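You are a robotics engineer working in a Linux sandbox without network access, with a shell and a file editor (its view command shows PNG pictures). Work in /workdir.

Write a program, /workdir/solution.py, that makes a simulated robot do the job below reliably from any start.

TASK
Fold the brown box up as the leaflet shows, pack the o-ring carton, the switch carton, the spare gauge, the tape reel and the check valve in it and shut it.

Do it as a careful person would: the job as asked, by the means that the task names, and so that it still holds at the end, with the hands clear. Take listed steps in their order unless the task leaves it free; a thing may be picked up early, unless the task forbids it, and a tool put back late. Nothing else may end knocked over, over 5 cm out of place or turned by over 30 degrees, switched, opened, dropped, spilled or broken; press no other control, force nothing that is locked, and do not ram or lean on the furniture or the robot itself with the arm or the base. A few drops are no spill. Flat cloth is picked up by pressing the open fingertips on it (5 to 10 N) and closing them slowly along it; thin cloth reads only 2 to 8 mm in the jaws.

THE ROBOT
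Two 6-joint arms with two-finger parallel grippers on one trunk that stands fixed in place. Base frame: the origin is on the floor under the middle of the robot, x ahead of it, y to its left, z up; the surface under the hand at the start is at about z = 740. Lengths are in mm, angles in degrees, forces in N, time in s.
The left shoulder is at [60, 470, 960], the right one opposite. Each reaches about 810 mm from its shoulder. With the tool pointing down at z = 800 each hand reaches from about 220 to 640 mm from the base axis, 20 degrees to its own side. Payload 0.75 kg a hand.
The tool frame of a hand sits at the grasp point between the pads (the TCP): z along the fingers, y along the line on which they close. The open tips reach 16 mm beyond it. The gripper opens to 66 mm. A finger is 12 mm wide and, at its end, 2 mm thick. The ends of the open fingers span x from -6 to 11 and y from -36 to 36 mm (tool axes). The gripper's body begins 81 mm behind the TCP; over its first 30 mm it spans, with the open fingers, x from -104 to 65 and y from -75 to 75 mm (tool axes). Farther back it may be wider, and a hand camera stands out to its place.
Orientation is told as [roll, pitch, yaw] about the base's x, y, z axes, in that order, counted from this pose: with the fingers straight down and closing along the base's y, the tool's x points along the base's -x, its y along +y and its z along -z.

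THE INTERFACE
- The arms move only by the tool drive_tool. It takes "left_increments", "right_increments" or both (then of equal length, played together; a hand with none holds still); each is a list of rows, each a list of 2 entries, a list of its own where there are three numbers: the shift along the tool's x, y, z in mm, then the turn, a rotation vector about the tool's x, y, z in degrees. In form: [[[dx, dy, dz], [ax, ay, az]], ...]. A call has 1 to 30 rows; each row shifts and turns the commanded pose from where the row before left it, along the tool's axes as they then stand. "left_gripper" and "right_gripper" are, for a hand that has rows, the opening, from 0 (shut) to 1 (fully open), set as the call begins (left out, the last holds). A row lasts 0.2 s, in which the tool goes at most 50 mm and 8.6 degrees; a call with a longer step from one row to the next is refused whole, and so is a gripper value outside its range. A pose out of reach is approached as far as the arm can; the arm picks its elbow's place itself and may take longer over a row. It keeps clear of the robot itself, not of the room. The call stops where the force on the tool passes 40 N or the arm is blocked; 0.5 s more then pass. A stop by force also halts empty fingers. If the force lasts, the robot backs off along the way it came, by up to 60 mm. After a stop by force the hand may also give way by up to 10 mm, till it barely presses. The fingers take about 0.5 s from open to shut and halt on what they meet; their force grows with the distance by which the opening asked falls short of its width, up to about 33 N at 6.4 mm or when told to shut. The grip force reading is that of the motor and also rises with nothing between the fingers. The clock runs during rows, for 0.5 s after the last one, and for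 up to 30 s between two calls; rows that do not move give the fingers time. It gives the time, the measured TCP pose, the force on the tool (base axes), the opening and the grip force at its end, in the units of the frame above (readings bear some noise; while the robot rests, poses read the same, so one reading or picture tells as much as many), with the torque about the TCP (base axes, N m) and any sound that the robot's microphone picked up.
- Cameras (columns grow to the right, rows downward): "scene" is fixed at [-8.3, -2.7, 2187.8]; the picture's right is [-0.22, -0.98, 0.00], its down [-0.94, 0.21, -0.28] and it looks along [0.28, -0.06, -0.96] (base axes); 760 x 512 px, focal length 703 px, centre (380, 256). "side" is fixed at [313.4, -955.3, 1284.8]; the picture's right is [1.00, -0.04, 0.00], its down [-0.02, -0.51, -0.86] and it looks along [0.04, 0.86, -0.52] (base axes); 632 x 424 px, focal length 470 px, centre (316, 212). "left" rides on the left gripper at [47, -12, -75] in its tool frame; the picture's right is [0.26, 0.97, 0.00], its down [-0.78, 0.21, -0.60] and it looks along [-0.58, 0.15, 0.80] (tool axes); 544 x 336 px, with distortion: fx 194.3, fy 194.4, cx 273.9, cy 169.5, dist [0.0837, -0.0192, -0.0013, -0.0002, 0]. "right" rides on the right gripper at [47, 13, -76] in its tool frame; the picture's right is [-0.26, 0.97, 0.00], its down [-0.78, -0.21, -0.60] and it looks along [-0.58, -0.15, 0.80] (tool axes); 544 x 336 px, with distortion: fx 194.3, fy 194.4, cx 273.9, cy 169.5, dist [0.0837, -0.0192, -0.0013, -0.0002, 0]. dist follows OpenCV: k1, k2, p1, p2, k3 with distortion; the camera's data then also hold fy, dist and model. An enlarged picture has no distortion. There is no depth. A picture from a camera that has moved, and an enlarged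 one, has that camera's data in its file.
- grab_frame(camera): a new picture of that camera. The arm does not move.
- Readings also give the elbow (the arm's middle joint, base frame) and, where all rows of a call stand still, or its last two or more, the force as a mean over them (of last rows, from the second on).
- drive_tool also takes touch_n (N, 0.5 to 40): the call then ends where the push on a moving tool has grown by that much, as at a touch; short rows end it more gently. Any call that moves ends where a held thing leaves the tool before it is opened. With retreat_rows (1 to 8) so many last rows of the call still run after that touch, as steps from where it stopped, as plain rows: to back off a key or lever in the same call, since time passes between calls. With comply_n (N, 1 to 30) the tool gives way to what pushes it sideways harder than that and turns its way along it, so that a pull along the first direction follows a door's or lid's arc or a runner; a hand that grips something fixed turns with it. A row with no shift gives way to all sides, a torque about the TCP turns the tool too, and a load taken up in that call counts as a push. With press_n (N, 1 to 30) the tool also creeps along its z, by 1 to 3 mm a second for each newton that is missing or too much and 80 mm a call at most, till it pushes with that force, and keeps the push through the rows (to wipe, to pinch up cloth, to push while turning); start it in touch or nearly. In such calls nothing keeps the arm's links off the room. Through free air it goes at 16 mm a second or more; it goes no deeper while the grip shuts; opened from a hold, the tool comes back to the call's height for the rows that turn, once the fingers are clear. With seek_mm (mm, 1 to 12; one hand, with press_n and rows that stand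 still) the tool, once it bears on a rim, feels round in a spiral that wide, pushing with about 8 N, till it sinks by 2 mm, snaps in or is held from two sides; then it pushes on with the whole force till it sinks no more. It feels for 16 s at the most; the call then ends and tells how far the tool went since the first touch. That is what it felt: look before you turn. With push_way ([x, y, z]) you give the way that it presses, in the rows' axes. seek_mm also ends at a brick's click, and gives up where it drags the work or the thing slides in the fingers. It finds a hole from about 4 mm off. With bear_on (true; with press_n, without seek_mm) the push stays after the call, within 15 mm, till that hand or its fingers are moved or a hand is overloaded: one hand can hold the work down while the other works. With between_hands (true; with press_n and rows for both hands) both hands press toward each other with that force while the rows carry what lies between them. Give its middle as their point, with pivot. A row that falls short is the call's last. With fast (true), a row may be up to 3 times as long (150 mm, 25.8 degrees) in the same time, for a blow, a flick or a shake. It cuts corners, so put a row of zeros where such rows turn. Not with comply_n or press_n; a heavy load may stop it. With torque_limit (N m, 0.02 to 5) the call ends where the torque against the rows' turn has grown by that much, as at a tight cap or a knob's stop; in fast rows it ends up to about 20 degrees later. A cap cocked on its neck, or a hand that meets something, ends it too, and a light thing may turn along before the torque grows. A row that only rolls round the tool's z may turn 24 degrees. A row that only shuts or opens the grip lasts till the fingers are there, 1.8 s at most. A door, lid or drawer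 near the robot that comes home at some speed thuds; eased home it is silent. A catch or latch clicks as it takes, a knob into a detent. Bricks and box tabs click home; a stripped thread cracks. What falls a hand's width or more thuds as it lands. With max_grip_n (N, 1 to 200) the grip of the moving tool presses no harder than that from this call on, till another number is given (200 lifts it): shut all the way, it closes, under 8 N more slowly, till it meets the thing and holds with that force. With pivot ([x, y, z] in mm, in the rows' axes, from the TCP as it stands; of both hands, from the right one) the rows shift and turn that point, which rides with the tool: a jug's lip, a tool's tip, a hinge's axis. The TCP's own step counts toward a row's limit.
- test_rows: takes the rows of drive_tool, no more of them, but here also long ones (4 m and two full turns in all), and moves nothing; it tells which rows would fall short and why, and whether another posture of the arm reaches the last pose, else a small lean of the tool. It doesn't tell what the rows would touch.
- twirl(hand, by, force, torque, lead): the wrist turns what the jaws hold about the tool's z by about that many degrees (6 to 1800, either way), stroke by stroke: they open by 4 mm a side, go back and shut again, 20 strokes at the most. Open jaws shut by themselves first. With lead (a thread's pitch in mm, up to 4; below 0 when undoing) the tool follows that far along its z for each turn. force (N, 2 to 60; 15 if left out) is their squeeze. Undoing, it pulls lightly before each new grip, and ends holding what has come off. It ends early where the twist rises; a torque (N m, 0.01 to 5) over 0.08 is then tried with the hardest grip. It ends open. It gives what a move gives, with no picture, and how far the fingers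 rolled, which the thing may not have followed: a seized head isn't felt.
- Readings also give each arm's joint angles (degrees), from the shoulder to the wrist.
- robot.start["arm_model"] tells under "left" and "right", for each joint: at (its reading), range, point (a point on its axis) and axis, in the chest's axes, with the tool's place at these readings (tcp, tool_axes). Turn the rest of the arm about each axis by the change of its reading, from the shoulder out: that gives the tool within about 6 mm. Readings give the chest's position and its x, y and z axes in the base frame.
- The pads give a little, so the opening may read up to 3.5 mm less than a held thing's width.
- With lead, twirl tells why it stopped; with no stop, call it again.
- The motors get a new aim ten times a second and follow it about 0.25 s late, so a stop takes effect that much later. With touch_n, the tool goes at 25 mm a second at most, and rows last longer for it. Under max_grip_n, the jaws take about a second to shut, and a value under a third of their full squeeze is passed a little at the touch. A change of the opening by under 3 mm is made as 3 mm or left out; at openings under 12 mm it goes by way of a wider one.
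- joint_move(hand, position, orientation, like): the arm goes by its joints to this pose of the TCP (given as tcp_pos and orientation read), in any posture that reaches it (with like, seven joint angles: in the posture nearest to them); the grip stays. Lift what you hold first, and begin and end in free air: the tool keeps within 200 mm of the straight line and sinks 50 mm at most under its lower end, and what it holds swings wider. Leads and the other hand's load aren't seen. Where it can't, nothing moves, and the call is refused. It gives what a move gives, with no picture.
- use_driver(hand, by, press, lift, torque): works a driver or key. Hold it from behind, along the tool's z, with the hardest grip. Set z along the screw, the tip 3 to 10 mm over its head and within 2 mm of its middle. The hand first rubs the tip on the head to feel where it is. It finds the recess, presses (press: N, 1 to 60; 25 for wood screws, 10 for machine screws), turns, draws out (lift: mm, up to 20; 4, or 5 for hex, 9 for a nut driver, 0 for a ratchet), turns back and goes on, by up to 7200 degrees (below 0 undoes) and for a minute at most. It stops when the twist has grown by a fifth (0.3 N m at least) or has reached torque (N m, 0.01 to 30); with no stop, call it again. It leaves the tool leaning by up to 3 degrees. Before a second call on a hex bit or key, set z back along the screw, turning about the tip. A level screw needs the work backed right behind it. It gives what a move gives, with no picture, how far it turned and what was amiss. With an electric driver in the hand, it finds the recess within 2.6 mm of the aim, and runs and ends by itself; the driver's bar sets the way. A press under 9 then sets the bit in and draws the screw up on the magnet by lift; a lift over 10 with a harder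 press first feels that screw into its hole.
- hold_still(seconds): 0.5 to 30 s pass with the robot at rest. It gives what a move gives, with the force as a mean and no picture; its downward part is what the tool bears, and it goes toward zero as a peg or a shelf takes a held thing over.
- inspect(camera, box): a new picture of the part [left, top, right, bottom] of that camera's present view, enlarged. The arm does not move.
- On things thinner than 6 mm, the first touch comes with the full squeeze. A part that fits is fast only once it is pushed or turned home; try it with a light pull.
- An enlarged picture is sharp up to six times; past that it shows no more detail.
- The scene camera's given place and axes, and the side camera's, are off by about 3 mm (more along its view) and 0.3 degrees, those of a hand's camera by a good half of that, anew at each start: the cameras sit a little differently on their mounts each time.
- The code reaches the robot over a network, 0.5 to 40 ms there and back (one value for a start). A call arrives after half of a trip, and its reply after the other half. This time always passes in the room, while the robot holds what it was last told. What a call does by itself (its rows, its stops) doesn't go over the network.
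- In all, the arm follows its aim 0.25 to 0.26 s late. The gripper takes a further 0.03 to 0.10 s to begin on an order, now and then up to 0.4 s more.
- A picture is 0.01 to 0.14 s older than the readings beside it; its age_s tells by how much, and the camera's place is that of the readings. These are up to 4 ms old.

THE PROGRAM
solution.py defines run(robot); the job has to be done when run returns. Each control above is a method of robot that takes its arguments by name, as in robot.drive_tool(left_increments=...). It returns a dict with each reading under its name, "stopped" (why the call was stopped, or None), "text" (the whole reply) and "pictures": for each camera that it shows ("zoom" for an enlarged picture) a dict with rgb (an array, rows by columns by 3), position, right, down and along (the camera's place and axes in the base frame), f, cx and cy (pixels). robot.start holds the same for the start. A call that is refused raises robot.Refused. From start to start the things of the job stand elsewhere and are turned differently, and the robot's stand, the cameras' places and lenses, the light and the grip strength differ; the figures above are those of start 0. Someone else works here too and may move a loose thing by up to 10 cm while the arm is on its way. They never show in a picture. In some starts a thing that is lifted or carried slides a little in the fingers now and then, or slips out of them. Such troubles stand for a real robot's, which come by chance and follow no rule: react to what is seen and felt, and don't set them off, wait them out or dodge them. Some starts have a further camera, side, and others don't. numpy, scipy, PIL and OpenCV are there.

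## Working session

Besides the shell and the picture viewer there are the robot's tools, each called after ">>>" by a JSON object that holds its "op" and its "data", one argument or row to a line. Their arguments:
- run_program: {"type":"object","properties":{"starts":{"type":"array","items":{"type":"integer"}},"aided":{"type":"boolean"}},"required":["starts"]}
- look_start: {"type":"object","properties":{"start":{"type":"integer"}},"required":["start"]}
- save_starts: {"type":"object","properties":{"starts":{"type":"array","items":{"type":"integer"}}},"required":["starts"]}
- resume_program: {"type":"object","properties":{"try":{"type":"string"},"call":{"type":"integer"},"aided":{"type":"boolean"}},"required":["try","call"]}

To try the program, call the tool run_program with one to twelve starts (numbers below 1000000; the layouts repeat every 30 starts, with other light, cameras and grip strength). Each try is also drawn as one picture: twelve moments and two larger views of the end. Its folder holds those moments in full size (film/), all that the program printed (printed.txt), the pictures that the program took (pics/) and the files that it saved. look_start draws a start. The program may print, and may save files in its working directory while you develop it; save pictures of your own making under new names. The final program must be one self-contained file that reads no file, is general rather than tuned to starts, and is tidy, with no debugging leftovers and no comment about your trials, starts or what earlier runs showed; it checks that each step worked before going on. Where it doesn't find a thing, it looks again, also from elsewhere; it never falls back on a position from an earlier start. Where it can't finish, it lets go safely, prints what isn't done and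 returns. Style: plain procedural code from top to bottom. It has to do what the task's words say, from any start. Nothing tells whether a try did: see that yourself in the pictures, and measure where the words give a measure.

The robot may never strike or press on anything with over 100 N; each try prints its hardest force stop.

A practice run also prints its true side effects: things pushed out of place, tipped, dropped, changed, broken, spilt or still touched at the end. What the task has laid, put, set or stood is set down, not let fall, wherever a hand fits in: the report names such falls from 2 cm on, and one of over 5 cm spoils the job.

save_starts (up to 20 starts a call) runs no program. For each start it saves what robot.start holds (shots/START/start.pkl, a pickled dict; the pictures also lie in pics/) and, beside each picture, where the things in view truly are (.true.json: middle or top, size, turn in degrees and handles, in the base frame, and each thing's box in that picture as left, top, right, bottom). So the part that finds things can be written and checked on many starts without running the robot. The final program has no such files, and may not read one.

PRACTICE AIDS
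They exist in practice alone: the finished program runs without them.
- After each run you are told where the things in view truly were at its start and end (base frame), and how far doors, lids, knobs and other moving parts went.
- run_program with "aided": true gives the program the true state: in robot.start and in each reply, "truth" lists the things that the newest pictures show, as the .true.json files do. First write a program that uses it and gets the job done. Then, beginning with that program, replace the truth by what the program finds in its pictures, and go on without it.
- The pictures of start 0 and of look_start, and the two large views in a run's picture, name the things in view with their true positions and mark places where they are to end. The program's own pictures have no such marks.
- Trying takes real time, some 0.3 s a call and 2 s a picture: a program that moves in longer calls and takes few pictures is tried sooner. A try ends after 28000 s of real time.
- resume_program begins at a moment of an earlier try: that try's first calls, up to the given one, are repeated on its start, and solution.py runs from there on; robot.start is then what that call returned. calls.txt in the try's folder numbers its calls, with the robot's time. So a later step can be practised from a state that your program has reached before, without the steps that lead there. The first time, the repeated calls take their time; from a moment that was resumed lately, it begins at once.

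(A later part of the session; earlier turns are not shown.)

```bash
cd /workdir && cat ops.py
```

```text
SHIFTS = {"side+": (-70, -35, 0, 35, 70), "side-": (-70, -35, 0, 35, 70), "inner": (-22, 0, 22),
          "wing+": (-45, -20, 10), "wing-": (-10, 20, 45), "flap": (-50, 0, 50)}
WIDTH = {"side+": 52.9, "side-": 52.9, "inner": 51.2, "wing+": 44.5, "wing-": 44.5, "flap": 44.5}
REST = np.zeros(3)


def sprung(angle):
    """Where a crease comes to rest after being bent this far."""
    return max(0.0, 0.58 * angle - 8)


def crease(name, shift=0.0):
    """A point on a crease, so far along it from the panel's middle; the ways out, up and along."""
    parent, point, way, _ = PANELS[name]
    R, t = placed(S.box)[parent]
    out, middle = np.array([*way, 0.0]), GRIDS[name].mean(0)
    along = np.cross(out, UP)
    place = np.array([*point, 0.0])
    return R @ (place + along * ((middle - place) @ along + shift)) + t, R @ out, R[:, 2], R @ along


def raised(pose, height=55.0):
    return (pose[0] + height * UP, *pose[1:])


def slants(shifts):
    """Ways for either hand to stand across a crease, each with how much it is disliked."""
    return [((slant / 45) ** 2 + (shift / 90) ** 2, hand, shift, slant, flip)
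            for hand in HANDS for shift in shifts for slant in range(-35, 36, 7) for flip in (1, -1)]


def others_than(name):
    return card_points(S.box, [n for n in PANELS if n not in family(name)]), 0, 12


def go(poses, grips=None):
    """Bring hands from where they wait to poses over the work."""
    drive({hand: swing(hand, raised(pose, 40)[:2]) + line((pose[0] + 40 * UP, pose[1], REST), (*pose[:2], REST), 20)
           for hand, pose in poses.items()}, {hand: pose[2] for hand, pose in poses.items()}, wait=3)


def pinch_pose(name, shift, slant, flip, angle, width):
    """One fingertip just inside a crease, the other beyond the panel's edge and turned up by an angle."""
    point, out, up, along = crease(name, shift)
    tip = point - 7 * out + (1.5 + 5 * abs(np.sin(np.radians(slant)))) * up
    T = turn(along, angle)
    return tip + T @ out * width / 2, T @ frame(turn(out, slant) @ -up, flip * out), width


def plan_pinch(name):
    def poses(hand, *way):
        flat = pinch_pose(name, *way, -2.6, 66)
        return [raised(flat), flat] + [pinch_pose(name, *way, angle, 55) for angle in (21, 42)]
    options = [((slant / 10) ** 2 + (shift / 150) ** 2, hand, shift, slant, flip) for hand in HANDS
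               for shift in SHIFTS[name] for slant in (-12, -8, -4, 0, 4, 8, 12) for flip in (1, -1)]
    return ranked(options, poses, [around(), others_than(name)])[0]


def pinch(name):
    """Start a flat panel: pinch it between its edge and its crease, and roll it up."""
    cost, (hand, *way) = plan_pinch(name)
    note("pinch", name, round(cost, 2), hand, way)

    def at(angle, width, push):
        return (*pinch_pose(name, *way, angle, width)[:2], -push * UP)
    span, trim = min(66, WIDTH[name] + 14), 0.0
    flat = -np.degrees(3 / span)
    go({hand: raised(pinch_pose(name, *way, flat, span), 30)})
    look_close(hand)
    move(hand, raised(at(flat, span, 0), 6), pace=8)
    settle(hand)
    move(hand, at(flat, span, 0), at(flat, span, 16), pace=4)
    for _ in range(3):
        y = where(hand)[1][:, 1]
        high = np.degrees(np.arcsin(y[2] * np.sign(y @ crease(name)[1]))) - flat
        if abs(high) < 0.35:
            break
        trim -= np.clip(high, -2, 2)
        move(hand, at(flat + trim, span, 16))
    drive({hand: [at(flat + trim, WIDTH[name] + 7, 16)] * 6}, {hand: 30}, max_grip_n=12)
    width = opening(hand)
    show(hand, "shut %.1f %.1f" % (trim, high))
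    if width > WIDTH[name] - 6:
        move(hand, *[at(angle + trim * (1 - angle / 42), width - angle / 12, 16 - angle / 6) for angle in range(0, 43, 3)], pace=6)
        show(hand, "rolled")
        S.box[name] = sprung(42) if opening(hand) > WIDTH[name] - 12 else 0.0
    p = S.arm[hand].goal[0]
    move(hand, (p + 3 * UP, None, REST), grip=min(66, opening(hand) + 6), pace=6, wait=0)
    move(hand, p + 10 * UP, p + 60 * UP, grip=66, pace=12, wait=0)


def hold_pose(hand, x, y, veer, tilt, roll):
    """Shut fingers standing on the card at a place given in the box's axes."""
    p = box_point(x, y, 3 + 3 * np.sin(np.radians(tilt)))
    away = p - SHOULDER[hand]
    return p, lean(np.degrees(np.arctan2(away[1], away[0])) + veer, tilt, roll), 0


def stands(hand, places):
    """Ways for a hand to stand on these places, each with how much it is disliked."""
    return [((tilt / 60) ** 2 + (veer / 80) ** 2, hand, x, y, veer, tilt, roll) for x, y in places
            for veer in (-40, -20, 0, 20, 40) for tilt in (15, 25, 35, 45) for roll in (-90, 0, 90)]


def plan_hold(hand, places, card, partner):
    """How a hand can hold the box down, clear of the card and of the other hand."""
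    def poses(*option):
        return [raised(hold_pose(*option)), hold_pose(*option)]
    return ranked(stands(hand, places), poses, [around(), (card, 2, 12), (hand_points(partner), 25, 60)])[0]


def plan_pair(options, poses_of, obstacles, places, card):
    """The best way for one hand to work while the other holds the box down."""
    ways, pairs = ranked(options, poses_of, obstacles), []
    for hand in HANDS:
        for cost, way in [w for w in ways if w[1][0] == hand][:3]:
            more, hold = plan_hold(other(hand), places, card, poses_of(*way))
            pairs.append((cost + more, way, hold))
    return min(pairs, key=lambda pair: pair[0])


def hold_down(hold, force):
    hand, (p, R, _) = hold[0], hold_pose(*hold)
    move(hand, (p + 8 * UP, R), pace=12, wait=0)
    move(hand, p, (p, R, -force * UP), pace=4)


def let_go(hand):
    p = S.arm[hand].goal[0]
    move(hand, (p, None, REST), p + 8 * UP, p + 60 * UP, pace=12, wait=0)


def between(goal, k):
    """The box, part of the way from how it is to a goal."""
    return {**S.box, **{name: S.box[name] + k * (value - S.box[name]) for name, value in goal.items()}}


def drag(x, y, yaw):
    """Slide the box over the table under the fingertips of both hands."""
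    goal = {"x": x, "y": y, "yaw": S.box["yaw"] + wrap(yaw - S.box["yaw"])}
    front = HANDS[int(np.cos(np.radians(S.box["yaw"])) > 0)]

    def spot(k, place):
        R, t = placed(between(goal, k))["base"]
        return R @ [*place, 0] + t

    def poses(hand, *hold):
        p, R, _ = hold_pose(hand, *hold)
        return [(p + spot(k, hold[:2]) - spot(0, hold[:2]) + z * UP, R, 0) for k, z in ((0, 55), (0, 0), (0.5, 0), (1, 0))]
    holds = {}
    for hand, places in ((front, [(0, -30)]), (other(front), [(0, 190)])):
        holds[hand] = ranked(stands(hand, places), poses, [around(), (card_points(S.box), 2, 12)])[0][1]
    note("drag", goal, holds)
    go({hand: raised(hold_pose(*hold), 40) for hand, hold in holds.items()})
    paths = {}
    for hand, hold in holds.items():
        p, R, _ = hold_pose(*hold)
        way = [p + spot(k, hold[1:3]) - spot(0, hold[1:3]) for k in np.linspace(0, 1, 21)]
        paths[hand] = [(p, R, -6 * UP)] + [(b, R, 2.8 * unit(b - a) - 6 * UP) for a, b in zip(way, way[1:])]
    drive({hand: route(hand, [path[0][0] + 6 * UP], 12) for hand, path in paths.items()}, wait=0)
    drive({hand: route(hand, [path[0][0], path[0]], 4) for hand, path in paths.items()}, wait=1)
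    drive({hand: route(hand, path[1:], 30) for hand, path in paths.items()})
    drive({hand: route(hand, [(path[-1][0], None, REST), path[-1][0] + 8 * UP, path[-1][0] + 60 * UP], 12) for hand, path in paths.items()}, wait=0)
    S.box.update(goal)


def bend_pose(name, box, shift, slant, flip, lap):
    """The outer finger behind a panel of the box as it would stand, lapping the panel's edge."""
    _, point, way, _ = PANELS[name]
    R, t = placed(box)[name]
    way, middle = np.array([*way, 0.0]), GRIDS[name].mean(0)
    along, out = np.cross(way, UP), placed(box)["base"][0] @ way
    edge = R @ (np.array([*point, -1.5]) + along * (middle @ along + shift) + WIDTH[name] * way) + t
    tip = edge - lap * (UP if R @ way @ out > 0 else R @ way)
    tip[2] = max(tip[2], TABLE + 4) + 5 * abs(np.sin(np.radians(slant)))
    return tip - 33 * out, frame(turn(out, slant) @ -UP, flip * out), 66


def plan_bend(name, goal):
    root = next(iter(goal))
    states = [between(goal, k) for k in np.linspace(0, 1, 5)]
    card = np.vstack([card_points(box) for box in states])
    y0 = 0 if PANELS[root][0] == "base" else 215
    places = [(x, y0 + y) for x in (-60, 0, 60) for y in (-60, 60)]

    def poses(hand, *way):
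        path = [bend_pose(name, box, *way, 10) for box in states]
        return [raised(path[0])] + path
    return plan_pair(slants(SHIFTS[name]), poses, [around(), others_than(root)], places, card)


def bend(name, goal):
    """With the box held down, push a panel by its edge till the creases stand at the goal's angles."""
    cost, (hand, *way), hold = plan_bend(name, goal)
    note("bend", name, round(cost, 2), hand, way, hold)
    root = next(iter(goal))
    go({hand: raised(bend_pose(name, S.box, *way, 0), 25), hold[0]: raised(hold_pose(*hold), 60)})
    look_close(hand)
    hold_down(hold, 15)
    hinge, out, _, along = crease(root)

    def at(k, lap, effort=1.0):
        box = between(goal, k)
        p, R, _ = bend_pose(name, box, *way, lap)
        arm = p + 33 * out - hinge
        arm -= (arm @ along) * along
        push = (1.0 * box[root] + 15) * np.cross(along, arm) / (arm @ arm) - 2.2 * max(0.0, unit(arm) @ out) * out
        return p, R, effort * push
    lap = min(14, bend_pose(name, S.box, 0, 0, 1, 0)[0][2] - TABLE - 3)
    p, R, _ = at(0, lap)
    move(hand, (p + 7 * out + 25 * UP, R), p + 7 * out, pace=8)
    move(hand, at(0, lap, 0), *[at(k, lap) for k in np.linspace(0, 0.5, 16)], pace=4)
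    move(hand, *[at(k, lap) for k in np.linspace(0.5, 1, 16)], pace=4)
    for _ in range(4):
        p, R, push = S.arm[hand].goal
        high = where(hand)[0][2] - p[2]
        show(hand, "press %.1f" % push[2])
        if high < 1 or push[2] < -22:
            break
        move(hand, (p, R, push - min(7.0, 2.5 * high) * UP))
    snap("far", 150, hand)
    move(hand, *[at(k, lap, max(0.0, 2.5 * k - 1.5)) for k in np.linspace(1, 0.35, 10)], pace=8, wait=0)
    move(hand, S.arm[hand].goal[0] + 5 * out, S.arm[hand].goal[0] + 5 * out + 50 * UP, pace=12, wait=0)
    let_go(hold[0])
    S.box.update({crease: sprung(angle) for crease, angle in goal.items()})


def ear_pose(name, hand, veer, tilt, flip, angle, width):
    """Fingers astride an ear that stands at an angle, leaning along it away from their shoulder."""
    side = PANELS[name][0]
    sx, sy = np.sign(GRIDS[name].mean(0)[:2])
    R, t = placed({**S.box, name: angle, side: 90})[name]
    p = R @ [sx * 132, sy * (83.25 + 46), 0] + t
    across = placed({**S.box, name: max(angle, -15), side: 90})[name][0][:, 2]
    away = p - SHOULDER[hand]
    z = lean(np.degrees(np.arctan2(away[1], away[0])) + veer, tilt)[:, 2]
    return p, frame(z - (z @ across) * across, flip * across), width


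def plan_ear(name, far):
    def poses(*way):
        first = ear_pose(name, *way, S.box[name], 36)
        return [raised(first), first] + [ear_pose(name, *way, angle, 11) for angle in np.linspace(max(S.box[name], -15), far, 9)]
    options = [((tilt / 30) ** 2, hand, veer, tilt, flip) for hand in HANDS
               for veer, tilt in [(0, 0)] + [(v, t) for v in (-40, 0, 40) for t in (12, 24)] for flip in (1, -1)]
    card = np.vstack([card_points({**S.box, name: angle}) for angle in (S.box[name], 60, 120)])
    return plan_pair(options, poses, [around(), others_than(PANELS[name][0])], [(x, y) for x in (-55, 0, 55) for y in (-55, 0, 55)], card)


def fold_ear(name, far):
    """With the box held down, take an ear between the fingers and turn it well past square so that it stays."""
    cost, way, hold = plan_ear(name, far)
    hand, side = way[0], PANELS[name][0]
    note("ear", name, round(cost, 2), way, hold)

    def at(angle, effort):
        return (*ear_pose(name, *way, angle, 0)[:2], effort * placed({**S.box, name: angle})[name][0][:, 2])
    lie = crease(side)[1] * 45 * np.cos(np.radians(S.box[side]))
    p, R, _ = at(S.box[name], 0)
    go({hand: (p + lie + 50 * UP, R, 36), hold[0]: raised(hold_pose(*hold), 70)})
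    look_close(hand)
    hold_down(hold, 12)
    p, R, _ = at(S.box[name], 0)
    first = max(S.box[name], -15)
    move(hand, (p + lie + 25 * UP, R), p + lie, at(first, 0), pace=8, wait=1)
    move(hand, grip=5.5, wait=7)
    show(hand, "forked")
    move(hand, *[at(angle, np.clip(angle / 150, 0.2, 0.5)) for angle in np.linspace(first, far, 26)], pace=8)
    snap("far", 150, hand)
    move(hand, *[at(angle, 0) for angle in np.linspace(far, 88, 12)], pace=8, wait=0)
    p = S.arm[hand].goal[0]
    move(hand, grip=16, wait=2)
    move(hand, p + 6 * UP, p + 60 * UP, pace=12, wait=0)
    let_go(hold[0])
    S.box.update({name: sprung(far), side: 90.0})


def squeeze_pose(name, tilt, flip, angle, gap):
    """One finger behind an ear that stands at an angle, the other so far outside the side wall."""
    sx, sy = np.sign(GRIDS[name].mean(0)[:2])
    inside, along = 47 * np.sin(np.radians(angle)) + 1.5, 47 * np.cos(np.radians(angle))
    width, across = min(66, inside + 1.5 + gap), unit(box_point(1, 0) - box_point(0, 0))
    p = box_point(sx * (101.5 - inside + width / 2), sy * (83.25 + along + 10 + max(0.0, -sy * tilt) / 4), 32)
    return p, turn(across, -tilt) @ frame(-UP, flip * across), width


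def plan_squeeze(name):
    def poses(hand, *way):
        path = [squeeze_pose(name, *way, angle, gap) for angle, gap in ((50, 20), (120, 20), (175, 0))]
        return [raised(path[0])] + path
    options = [((tilt / 25) ** 2, hand, tilt, flip) for hand in HANDS for tilt in range(-24, 25, 8) for flip in (1, -1)]
    card = np.vstack([card_points({**S.box, name: angle}) for angle in (90, 130)])
    return plan_pair(options, poses, [around(), others_than(PANELS[name][0])], [(x, y) for x in (-55, 0, 55) for y in (-55, 0, 55)], card)


def squeeze_ear(name):
    """With the box held down, squeeze an ear flat against its side wall, so that it comes to rest square."""
    cost, (hand, *way), hold = plan_squeeze(name)
    note("squeeze", name, round(cost, 2), hand, way, hold)
    first = S.box[name] - 25
    go({hand: raised(squeeze_pose(name, *way, first, 30), 50), hold[0]: raised(hold_pose(*hold), 70)})
    look_close(hand)
    hold_down(hold, 12)
    move(hand, *[squeeze_pose(name, *way, angle, 30)[:2] for angle in np.linspace(first, 120, 8)], pace=8, wait=0)
    for angle, gap in ((128, 16), (136, 11), (145, 7), (154, 4), (164, 2), (178, 0), (165, 0), (152, 0), (138, 0), (120, 0), (85, 2)):
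        p, R, width = squeeze_pose(name, *way, angle, gap)
        move(hand, (p, R), pace=5, grip=width, wait=7 if width < 12 else 1, max_grip_n=10)
        if angle in (145, 178, 120):
            snap(str(angle), 150, hand)
    move(hand, squeeze_pose(name, *way, 75, 12)[0], grip=squeeze_pose(name, *way, 75, 12)[2], pace=5)
    let_go(hand)
    let_go(hold[0])
    S.box[name] = 93.0


# How the front wall rolls: its own angle, that of each of the two creases above it, and the hand's tilt.
ROLL = np.array([(0, 8, 40), (20, 12, 40), (58, 19, 40), (88, 28, 40), (91, 48, 38), (91, 66, 18), (91, 78, 0)], float)


def roll_state(k):
    front, upper, tilt = (np.interp(k, range(len(ROLL)), column) for column in ROLL.T)
    lead = max(0.0, 1 - k / 2) * S.box["inner"] / 2
    return {**S.box, "front": front, "rim": upper - lead, "inner": upper + lead}, tilt


def roll_pose(shift, slant, flip, k, width=None):
    """The inner finger on the inner wall's outer face and, without a width, the outer one behind the front wall."""
    box, tilt = roll_state(k)
    R, t = placed(box)["inner"]
    hinge, out, _, along = crease("front")
    T, wall = turn(along, -tilt), -R[:, 1]
    back = turn(along, 22 - tilt) @ UP
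    edge = R @ [shift, -197.5, -1.5] + t
    tip = edge - 15 * back + 2 * T @ out if np.cross(wall, back) @ along > 0 else edge - np.interp(k, (3, 4, 6), (15, 18, 13)) * wall
    tip -= back * min(0.0, tip[2] - TABLE - 3)
    if width is None:
        inward = placed(box)["front"][0][:, 2]
        width = min(60.0, 6 - ((tip - hinge) @ inward + 1.5) / (T @ out @ inward))
    return tip + T @ out * width / 2, T @ frame(turn(out, slant) @ -UP, flip * out), width, R[:, 2]


def plan_roll():
    def poses(hand, *way):
        path = [roll_pose(*way, k, width)[:3] for k, width in ((0, 0), (1, 0), (2, 60), (3, 60), (4, None), (5, None), (6, None))]
        return [raised(path[0])] + path
    card = np.vstack([card_points(roll_state(k)[0]) for k in (0, 3, 4)])
    options = [((slant / 12) ** 2 + (shift / 60) ** 2, hand, shift, slant, flip)
               for hand in HANDS for shift in (-20, 0, 20) for slant in (-12, -6, 0, 6, 12) for flip in (1, -1)]
    return plan_pair(options, poses, [around(), others_than("front")], [(x, y) for x in (-40, 0, 40) for y in (30, 60)], card)


def roll_front():
    """With the box held down, raise the front wall, roll the inner wall over the ears and squeeze its tabs home."""
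    cost, (hand, *way), hold = plan_roll()
    note("roll", round(cost, 2), hand, way, hold)
    out = crease("front")[1]

    def at(k, width, effort=1.0):
        p, R, _, push = roll_pose(*way, k, width)
        return p, R, effort * (1.0 * push - 2.0 * max(0.0, 1 - k / 2) * out)
    p, R, _ = at(0, 0)
    go({hand: (p + 10 * out + 40 * UP, R, 0), hold[0]: raised(hold_pose(*hold), 70)})
    look_close(hand)
    hold_down(hold, 15)
    p, R, _ = at(0, 0)
    move(hand, (p + 10 * out + 20 * UP, R), p + 10 * out, pace=8)
    move(hand, at(0, 0, 0), *[at(k, 0) for k in np.linspace(0, 1.6, 20)], pace=4)
    for k, width in ((1.7, 15), (1.8, 30), (1.9, 45), (2, 60)):
        move(hand, at(k, width), pace=8, grip=width, wait=1)
    snap("open", 150, hand)
    move(hand, *[at(k, 60) for k in np.linspace(2, 3, 16)], pace=5)
    snap("3", 150, hand)
    for k in (3.3, 3.6, 4, 4.33, 4.67, 5, 5.33, 5.67, 6):
        move(hand, at(k, None, 0.5), pace=4, grip=roll_pose(*way, k)[2], wait=1)
        if k in (4, 5, 6):
            snap(str(k), 150, hand)
    p, R, _ = at(6, None)
    p[2] = TABLE + 8
    move(hand, (p + 2 * out, R, -3 * UP), pace=4, grip=roll_pose(*way, 6)[2] + 8)
    snap("low", 150, hand)
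    p += out * ((crease("front")[0] - 3.4 * out - p) @ out)
    move(hand, (p, None, REST), pace=3, grip=0, wait=7, max_grip_n=200)
    snap("shut", 150, hand)
    move(hand, p, p, p + 65 * UP, pace=10, grip=30, wait=0)
    rim = box_point(0, -81.5, 57)
    move(hand, rim + 12 * UP, grip=0, wait=5)
    move(hand, rim, (rim, None, -26 * UP), pace=3)
    show(hand, "rim")
    let_go(hand)
    let_go(hold[0])
    S.box.update({name: 90.0 for name in ("front", "rim", "inner", "side+", "side-", "front ear+", "front ear-")})
```

```bash
cd /workdir && cat find.py pack.py
```

```text
# Each thing: length, width and height, and how it looks from above (colour, then a rectangle or a disc).
CLOTH, CARD, WHITE, PRINT = (74, 100, 98), (85, 70, 38), (195, 198, 163), (142, 146, 115)
THINGS = {
    "tape reel": ((52, 52, 17), [((46, 81, 124), 0, 0, 26), (WHITE, 0, 0, 19), ((45, 50, 37), 0, 0, 6.5)]),
    "o-ring carton": ((60, 40, 20), [((140, 45, 29), -30, -20, 30, 20), (WHITE, -27, 1, 27, 17),
                                     (PRINT, -24, 5, 24, 13), ((167, 110, 85), -22, -12, 22, -5)]),
    "spare gauge": ((42, 42, 22), [((130, 115, 50), 18, -5, 35, 5), ((35, 40, 32), 0, 0, 21), ((182, 187, 158), 0, 0, 19)]),
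    "switch carton": ((65, 30, 20), [((37, 110, 45), -32.5, -15, 32.5, 15), (WHITE, -29.5, 0, 29.5, 12.5),
                                     (PRINT, -26, 3, 26, 9), ((103, 148, 92), -9, -9, 9, -4)]),
    "check valve": ((68, 24, 20), [((50, 80, 105), -34, -7, 34, 7), ((112, 122, 94), -31, -7.5, 31, 7.5),
                                   ((127, 136, 104), -20, -12, 20, 12), (WHITE, -15, -7, 15, 7), (PRINT, -13, -3, 13, 3)]),
}


def hues(rgb):
    """Lightness and two colour differences, on which the light's strength and cast are only offsets."""
    red, green, blue = cv2.split(np.log(rgb.astype(np.float32) + 20))
    return cv2.merge([0.3 * (red + green + blue), 1.5 * (red - green), 0.75 * (red + green) - 1.5 * blue])


def is_cloth(rgb):
    red, green, blue = cv2.split(rgb.astype(np.float32))
    return (blue > 1.12 * red) & (green > 1.1 * red) & (blue > 0.8 * green) & (blue < 1.25 * green) & (blue > 35)


def from_above(view, image, z, step, middle=(500, 0), half=(400, 700)):
    """An image of a view laid out on a level plane; also the x and y of its rows and columns."""
    xs, ys = (np.arange(m - h, m + h, step) for m, h in zip(middle, half))
    grid = np.stack([*np.meshgrid(xs, ys, indexing="ij"), np.full((len(xs), len(ys)), z)], -1)
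    pixels = project(view.picture, view.camera, grid.reshape(-1, 3)).reshape(len(xs), len(ys), 2)
    return cv2.remap(image, pixels.astype(np.float32), None, cv2.INTER_LINEAR), xs, ys


def outside(shape, points):
    """How far points lie outside a rectangle or a disc."""
    if len(shape) == 3:
        return np.linalg.norm(points - shape[:2], axis=-1) - shape[2]
    return np.maximum(shape[:2] - points, points - shape[2:]).max(-1)


def body(name, x, y, yaw):
    """Points all through a thing that lies at this place."""
    grid = np.mgrid[-36:37:4, -28:29:4].reshape(2, -1).T.astype(float)
    grid = grid[np.min([outside(shape, grid) for _, *shape in THINGS[name][1]], 0) <= 1.5]
    points = np.vstack([np.insert(grid, 2, z, 1) for z in (8, THINGS[name][0][2] + 2)])
    return points @ rot_z(np.radians(yaw)).T + [x, y, TABLE]


def painted(name, yaw, step, ground):
    """A thing as it looks from above, and the weight of each pixel of that."""
    n = int(44 / step)
    grid = np.mgrid[-n:n + 1, -n:n + 1].transpose(1, 2, 0) * step @ rot_z(np.radians(yaw))[:2, :2]
    image, nearest = np.zeros((2 * n + 1, 2 * n + 1, 3)) + ground, np.inf
    for colour, *shape in THINGS[name][1]:
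        image += np.clip(0.5 - outside(shape, grid) / (1.5 * step), 0, 1)[..., None] * (colour - image)
        nearest = np.minimum(nearest, outside(shape, grid))
    return hues(image), np.interp(nearest, (0, 1, 6, 7), (1, 0.5, 0.5, 0))


def likeness(image, pattern, weight):
    """How like a pattern an image is at each place, 1 at the most."""
    def total(a, b):
        return cv2.matchTemplate(a, b.astype(np.float32), cv2.TM_CCORR)
    weight = weight / weight.sum()
    mean = (pattern * weight[..., None]).sum((0, 1))
    means = np.dstack([total(plane, weight) for plane in cv2.split(image)])
    spread, wanted = total((image * image).sum(2), weight) - (means * means).sum(2), (((pattern - mean) ** 2).sum(2) * weight).sum()
    return (total(image, (pattern - mean) * weight[..., None]) / np.sqrt(wanted * np.maximum(spread, 0.3 * wanted))
            - (means - mean) ** 2 @ [0.2, 0.6, 0.6])


def match(view, name, middle, half, step, yaws, allowed=None):
    """The place and turn at which a thing best fits a view, on the table or on the card: (likeness, x, y, yaw)."""
    rgb, n, best = view.picture["rgb"], int(44 / step), (-1.0, 0, 0, 0)
    cloth = rgb[is_cloth(rgb)]
    for floor, ground in ((0, CLOTH), (3, CARD)):
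        image, xs, ys = from_above(view, rgb, TABLE + floor + THINGS[name][0][2], step, middle, np.add(half, 44))
        image = hues(image * (CLOTH / np.median(cloth, 0) if len(cloth) > 500 else 1.0))
        places = np.meshgrid(xs[n:-n], ys[n:-n], indexing="ij")
        free = (floor_at(places) == floor) & (allowed(*places) if allowed else True)
        for yaw in ([0] if name == "tape reel" else yaws) if free.any() else []:
            _, value, _, (column, row) = cv2.minMaxLoc(likeness(image, *painted(name, yaw, step, ground)) * free)
            best = max(best, (value, xs[row + n], ys[column + n], yaw))
    return best


def floor_at(place):
    """How thick the card is under a place, or under many."""
    points = np.column_stack([np.ravel(place[0]), np.ravel(place[1]), np.zeros(np.size(place[0]))])
    on = [within(name, (points + TABLE * UP - t) @ R) for name, (R, t) in placed(S.box).items() if R[2, 2] > 0.99 and t[2] < TABLE + 30]
    return 3.0 * np.any(on, 0).reshape(np.shape(place[0]))


def patches(mask, share):
    """The convex hull of those patches of a mask that have at least this share of the largest one's area."""
    _, labels, stats, _ = cv2.connectedComponentsWithStats(mask)
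    kept = np.isin(labels, 1 + np.flatnonzero(stats[1:, 4] >= share * stats[1:, 4].max())).astype(np.uint8)
    return cv2.fillConvexPoly(np.zeros_like(kept), cv2.convexHull(cv2.findNonZero(kept)), 1)


def survey(view):
    """Note the table's top, and the leaflet that leans back on it."""
    rgb, xs, ys = from_above(view, view.picture["rgb"], TABLE, 5.0, (560, 0), (440, 800))
    rgb, square = cv2.medianBlur(rgb, 3), np.ones((5, 5))
    cloth = cv2.morphologyEx(is_cloth(rgb).astype(np.uint8), cv2.MORPH_OPEN, square)
    top = patches(cloth, 0.1)
    paper = cv2.dilate(top, np.ones((81, 1))) & (rgb.min(2) > 1.15 * np.median(rgb[cloth > 0][:, 2]))
    sheet = patches(cv2.morphologyEx(paper, cv2.MORPH_CLOSE, square), 1.0)
    rows, columns = (index[::7] for index in np.nonzero(sheet))
    height = 0.75 * (xs[rows] - xs[sheet.argmax(0)[columns]])
    points, eye = np.column_stack([xs[rows], ys[columns], np.full(len(rows), TABLE)]), view.camera[1]
    S.leaflet = (points + (eye - points) * (height / (eye[2] - TABLE))[:, None])[height < 200]
    S.table = SimpleNamespace(xs=xs, ys=ys, edge=5.0 * cv2.distanceTransform(top & ~sheet, cv2.DIST_L2, 5))


def inland(x, y):
    """How far places are from the table's edges and the leaflet."""
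    t = S.table
    return t.edge[np.clip(np.searchsorted(t.xs, x), 0, len(t.xs) - 1), np.clip(np.searchsorted(t.ys, y), 0, len(t.ys) - 1)]


def refine(view, name, found, half):
    """A closer fit of a thing near where it was found."""
    rough = match(view, name, found[1:3], (half, half), 1.5, range(0, 360, 10))
    return match(view, name, rough[1:3], (3, 3), 0.75, rough[3] + np.arange(-8, 9, 2))


def search(view, name):
    """The likeliest place of a thing on the table, apart from where the others are."""
    def allowed(x, y):
        return np.all([np.hypot(x - a, y - b) > 22 for n, (a, b, _) in S.things.items() if n != name] + [inland(x, y) > 0], 0)
    return match(view, name, (500, 0), (400, 700), 2.5, range(0, 360, 15), allowed)


def find_things():
    """See from above where the things are now; for one that does not show, look with the hands' cameras too."""
    park()
    view, known, S.things = scene_view(), S.things, {}
    for name, place in known.items():
        found = match(view, name, place[:2], (6, 6), 1.5, place[2] + np.arange(-10, 11, 5))
        if found[0] > 0.62:
            S.things[name] = place
    for name in [name for name in THINGS if name not in S.things]:
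        found = search(view, name)
        found = refine(scene_view(np.array([*found[1:3], TABLE + 20]), 110), name, found, 20)
        if found[0] > 0.6:
            S.things[name] = found[1:]
    for hand, x, y in [(hand, x, -SENSE[hand] * y) for hand in HANDS for x, y in ((330, 470), (480, 400), (400, 120))]:
        if len(S.things) < len(THINGS):
            drive({hand: swing(hand, (np.array([x, y, 930.0]), lean(SENSE[hand] * 20, 20, 180)))}, {hand: 66}, wait=4)
            view = hand_view(hand)
            for name in [name for name in THINGS if name not in S.things]:
                found = refine(view, name, search(view, name), 10)
                if found[0] > 0.68:
                    S.things[name] = found[1:]
            park()
    seen_things()


def seen_things():
    pass


def grip_pose(name, place, floor, flip, tilt, side, twist, gap):
    """Fingers astride a thing, so far apart from it; leaning along it by tilt and across it by side."""
    _, width, height = THINGS[name][0]
    across = rot_z(np.radians(place[2] + twist + flip))[:, 1]
    R = turn(np.cross(across, UP), side) @ turn(across, tilt) @ frame(-UP, across)
    width = min(66, width + gap + (0 if name in ("tape reel", "spare gauge") else 0.4 * abs(twist)))
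    low = 4 + abs(R[2]) @ [5.5, width / 2, 0]
    return np.array([*place[:2], TABLE + floor + height / 2]) + R[:, 2] * (height / 2 - low) / -R[2, 2], R, width


def grips(name, exact):
    """Ways to grip a thing, each with how much it is disliked; exact ones tell how it lies in the fingers."""
    x, y, yaw = S.things[name]
    twists = {"tape reel": range(0, 180, 15), "spare gauge": (-30, -15, 0, 15, 30)}.get(name, (0,) if exact else (-25, 0, 25))
    price = {"tape reel": 0, "spare gauge": 1 / 60}.get(name, 1 / 18)
    return [((tilt / 35) ** 2 + (side / 9) ** 2 + (price * twist) ** 2, hand, flip, tilt, side, twist)
            for hand in HANDS if np.linalg.norm(SHOULDER[hand][:2] - (x, y)) < 760
            for flip in (0, 180) for tilt in (-40, -30, -20, -10, 0, 10, 20, 30, 40) for side in (-8, 0, 8) for twist in twists]


def plan_carry(name, targets, exact):
    """The best way to take a thing to one of some places (dislike, x, y, yaw): cost, hand, grip, place."""
    obstacles, start = [around(name), (card_points(S.box), 1, 8)], S.things[name]

    def taking(hand, *way):
        pose = grip_pose(name, start, floor, *way, 26)
        return [raised(pose, 70), raised(pose, 35), pose]
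    floor, best = floor_at(start), (np.inf, None, None, None)
    for cost, (hand, flip, tilt, side, twist) in ranked(grips(name, exact), taking, obstacles, 4)[:12]:
        def putting(hand, x, y, yaw):
            pose = grip_pose(name, (x, y, yaw - twist), 3, flip, tilt, 0, twist, 8)
            return [raised(pose, 70), raised(pose, 35), pose]
        more, (_, x, y, yaw) = ranked([(dislike, hand, *place) for dislike, *place in targets], putting, obstacles)[0]
        best = min(best, (cost + more, hand, (flip, tilt, side, twist), (x, y, yaw - twist)), key=lambda b: b[0])
    return best


def carry(name, plan, height):
    """Take a thing up and set it down elsewhere; False if it was not where it had been seen, or got away."""
    _, hand, (flip, tilt, side, twist), target = plan
    width, floor = THINGS[name][0][1], floor_at(S.things[name])
    note("carry", name, round(plan[0], 2), hand, plan[2], np.array(target))
    p, R, gap = grip_pose(name, S.things[name], floor, flip, tilt, side, twist, 26)
    park([other(hand)])
    go({hand: (p - 30 * R[:, 2] + 40 * UP, R, 66)})
    found = refine(hand_view(hand), name, (0, *S.things[name]), 25)
    shift, spin = np.subtract(found[1:3], S.things[name][:2]), (found[3] - S.things[name][2] + 90) % 180 - 90
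    note("  seen", round(found[0], 2), shift, spin)
    if found[0] < 0.6 or np.linalg.norm(shift) > 15 or abs(spin) > 20:
        del S.things[name]
        return False
    place = (*found[1:3], S.things.pop(name)[2] + spin)
    p, R, gap = grip_pose(name, place, floor, flip, tilt, side, twist, 26)
    move(hand, (p + 30 * UP, R), pace=12, grip=gap)
    settle(hand)
    move(hand, p, pace=6)
    settle(hand, 1.5, 1)
    move(hand, grip=0, wait=7, max_grip_n=16)
    show(hand, "gripped")

    def holding():
        return width - 6 < opening(hand) < gap - 3
    if holding():
        q, Q, _ = grip_pose(name, target, floor_at(target), flip, tilt, 0, twist, 0)
        move(hand, p + 10 * UP, p + height * UP, pace=10, wait=0)
        way = swing(hand, (q + height * UP, Q), 3)
        drive({hand: [(np.array([*point[:2], p[2] + height]), axes, push) for point, axes, push in way]}, wait=3)
        show(hand, "over")
    if not holding():
        move(hand, grip=gap, wait=3, max_grip_n=200)
        rise(hand)
        return False
    settle(hand)
    move(hand, q + 15 * UP, pace=10, wait=0)
    move(hand, q, (q, None, -2 * UP), pace=4)
    show(hand, "down")
    move(hand, (q, None, REST), grip=min(66, width + 8), wait=4)
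    move(hand, q + 25 * UP, pace=8, wait=0)
    rise(hand)
    S.things[name] = target
    return True


def footprint(boxes):
    """The faces of the hull round the blank as it lies in these ways."""
    corners = [np.array(PANELS[name][3]) @ R[:2, :2].T + t[:2] for box in boxes for name, (R, t) in placed(box).items()]
    return ConvexHull(np.vstack(corners)).equations


def free_places(name, zone):
    """Places where a thing can wait outside a zone, lying along the line to the nearer shoulder."""
    grid = np.mgrid[280:641:30, -580:581:20].reshape(2, -1).T.astype(float)
    apart = np.min([np.linalg.norm(grid - place[:2], axis=1) for n, place in S.things.items() if n != name] + [np.full(len(grid), 200.0)], 0)
    margins, places = np.column_stack([(grid @ zone[:, :2].T + zone[:, 2]).max(1), apart, inland(*grid.T)]), []
    for (x, y), (clear, apart, edge) in zip(grid, margins):
        away = [x, y] - SHOULDER[HANDS[int(y < 0)]][:2]
        dislike = (shortfall(clear, 70, 110) + shortfall(apart, 75, 110) + shortfall(edge, 35, 70)
                   + ((np.linalg.norm(away) - 400) / 200) ** 2 + np.hypot(*np.subtract((x, y), S.things[name][:2])) / 500)
        places += [(dislike, x, y, np.degrees(np.arctan2(away[1], away[0])) + flip) for flip in (0, 180)]
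    return sorted(places)[:12]


def box_places(name):
    """Places in the box for a thing, in the row that is nearer to the hand on its side."""
    group, across = ROWS[name]
    row = 39 if (group == "left") == (np.cos(np.radians(S.box["yaw"])) > 0) else -35
    others, places = around(name)[0], []
    for x, y, flip in [(x, y, flip) for y in (39, -35) for x in across + np.arange(-96, 97, 6) for flip in (1, -1)]:
        place = (*box_point(x, y - 5 * flip * (name == "spare gauge"))[:2], S.box["yaw"] + 90 * flip)
        if abs(x) + THINGS[name][0][1] / 2 < 76:
            gap = cKDTree(others).query(body(name, *place))[0].min()
            places.append((abs(x - across) / 12 + 3 * (y != row) + shortfall(gap, 4, 9), *place))
    return sorted(places)[:8]


ROWS = {"tape reel": ("left", -36), "o-ring carton": ("left", 38), "spare gauge": ("right", -46),
        "switch carton": ("right", 6), "check valve": ("right", 52)}
```

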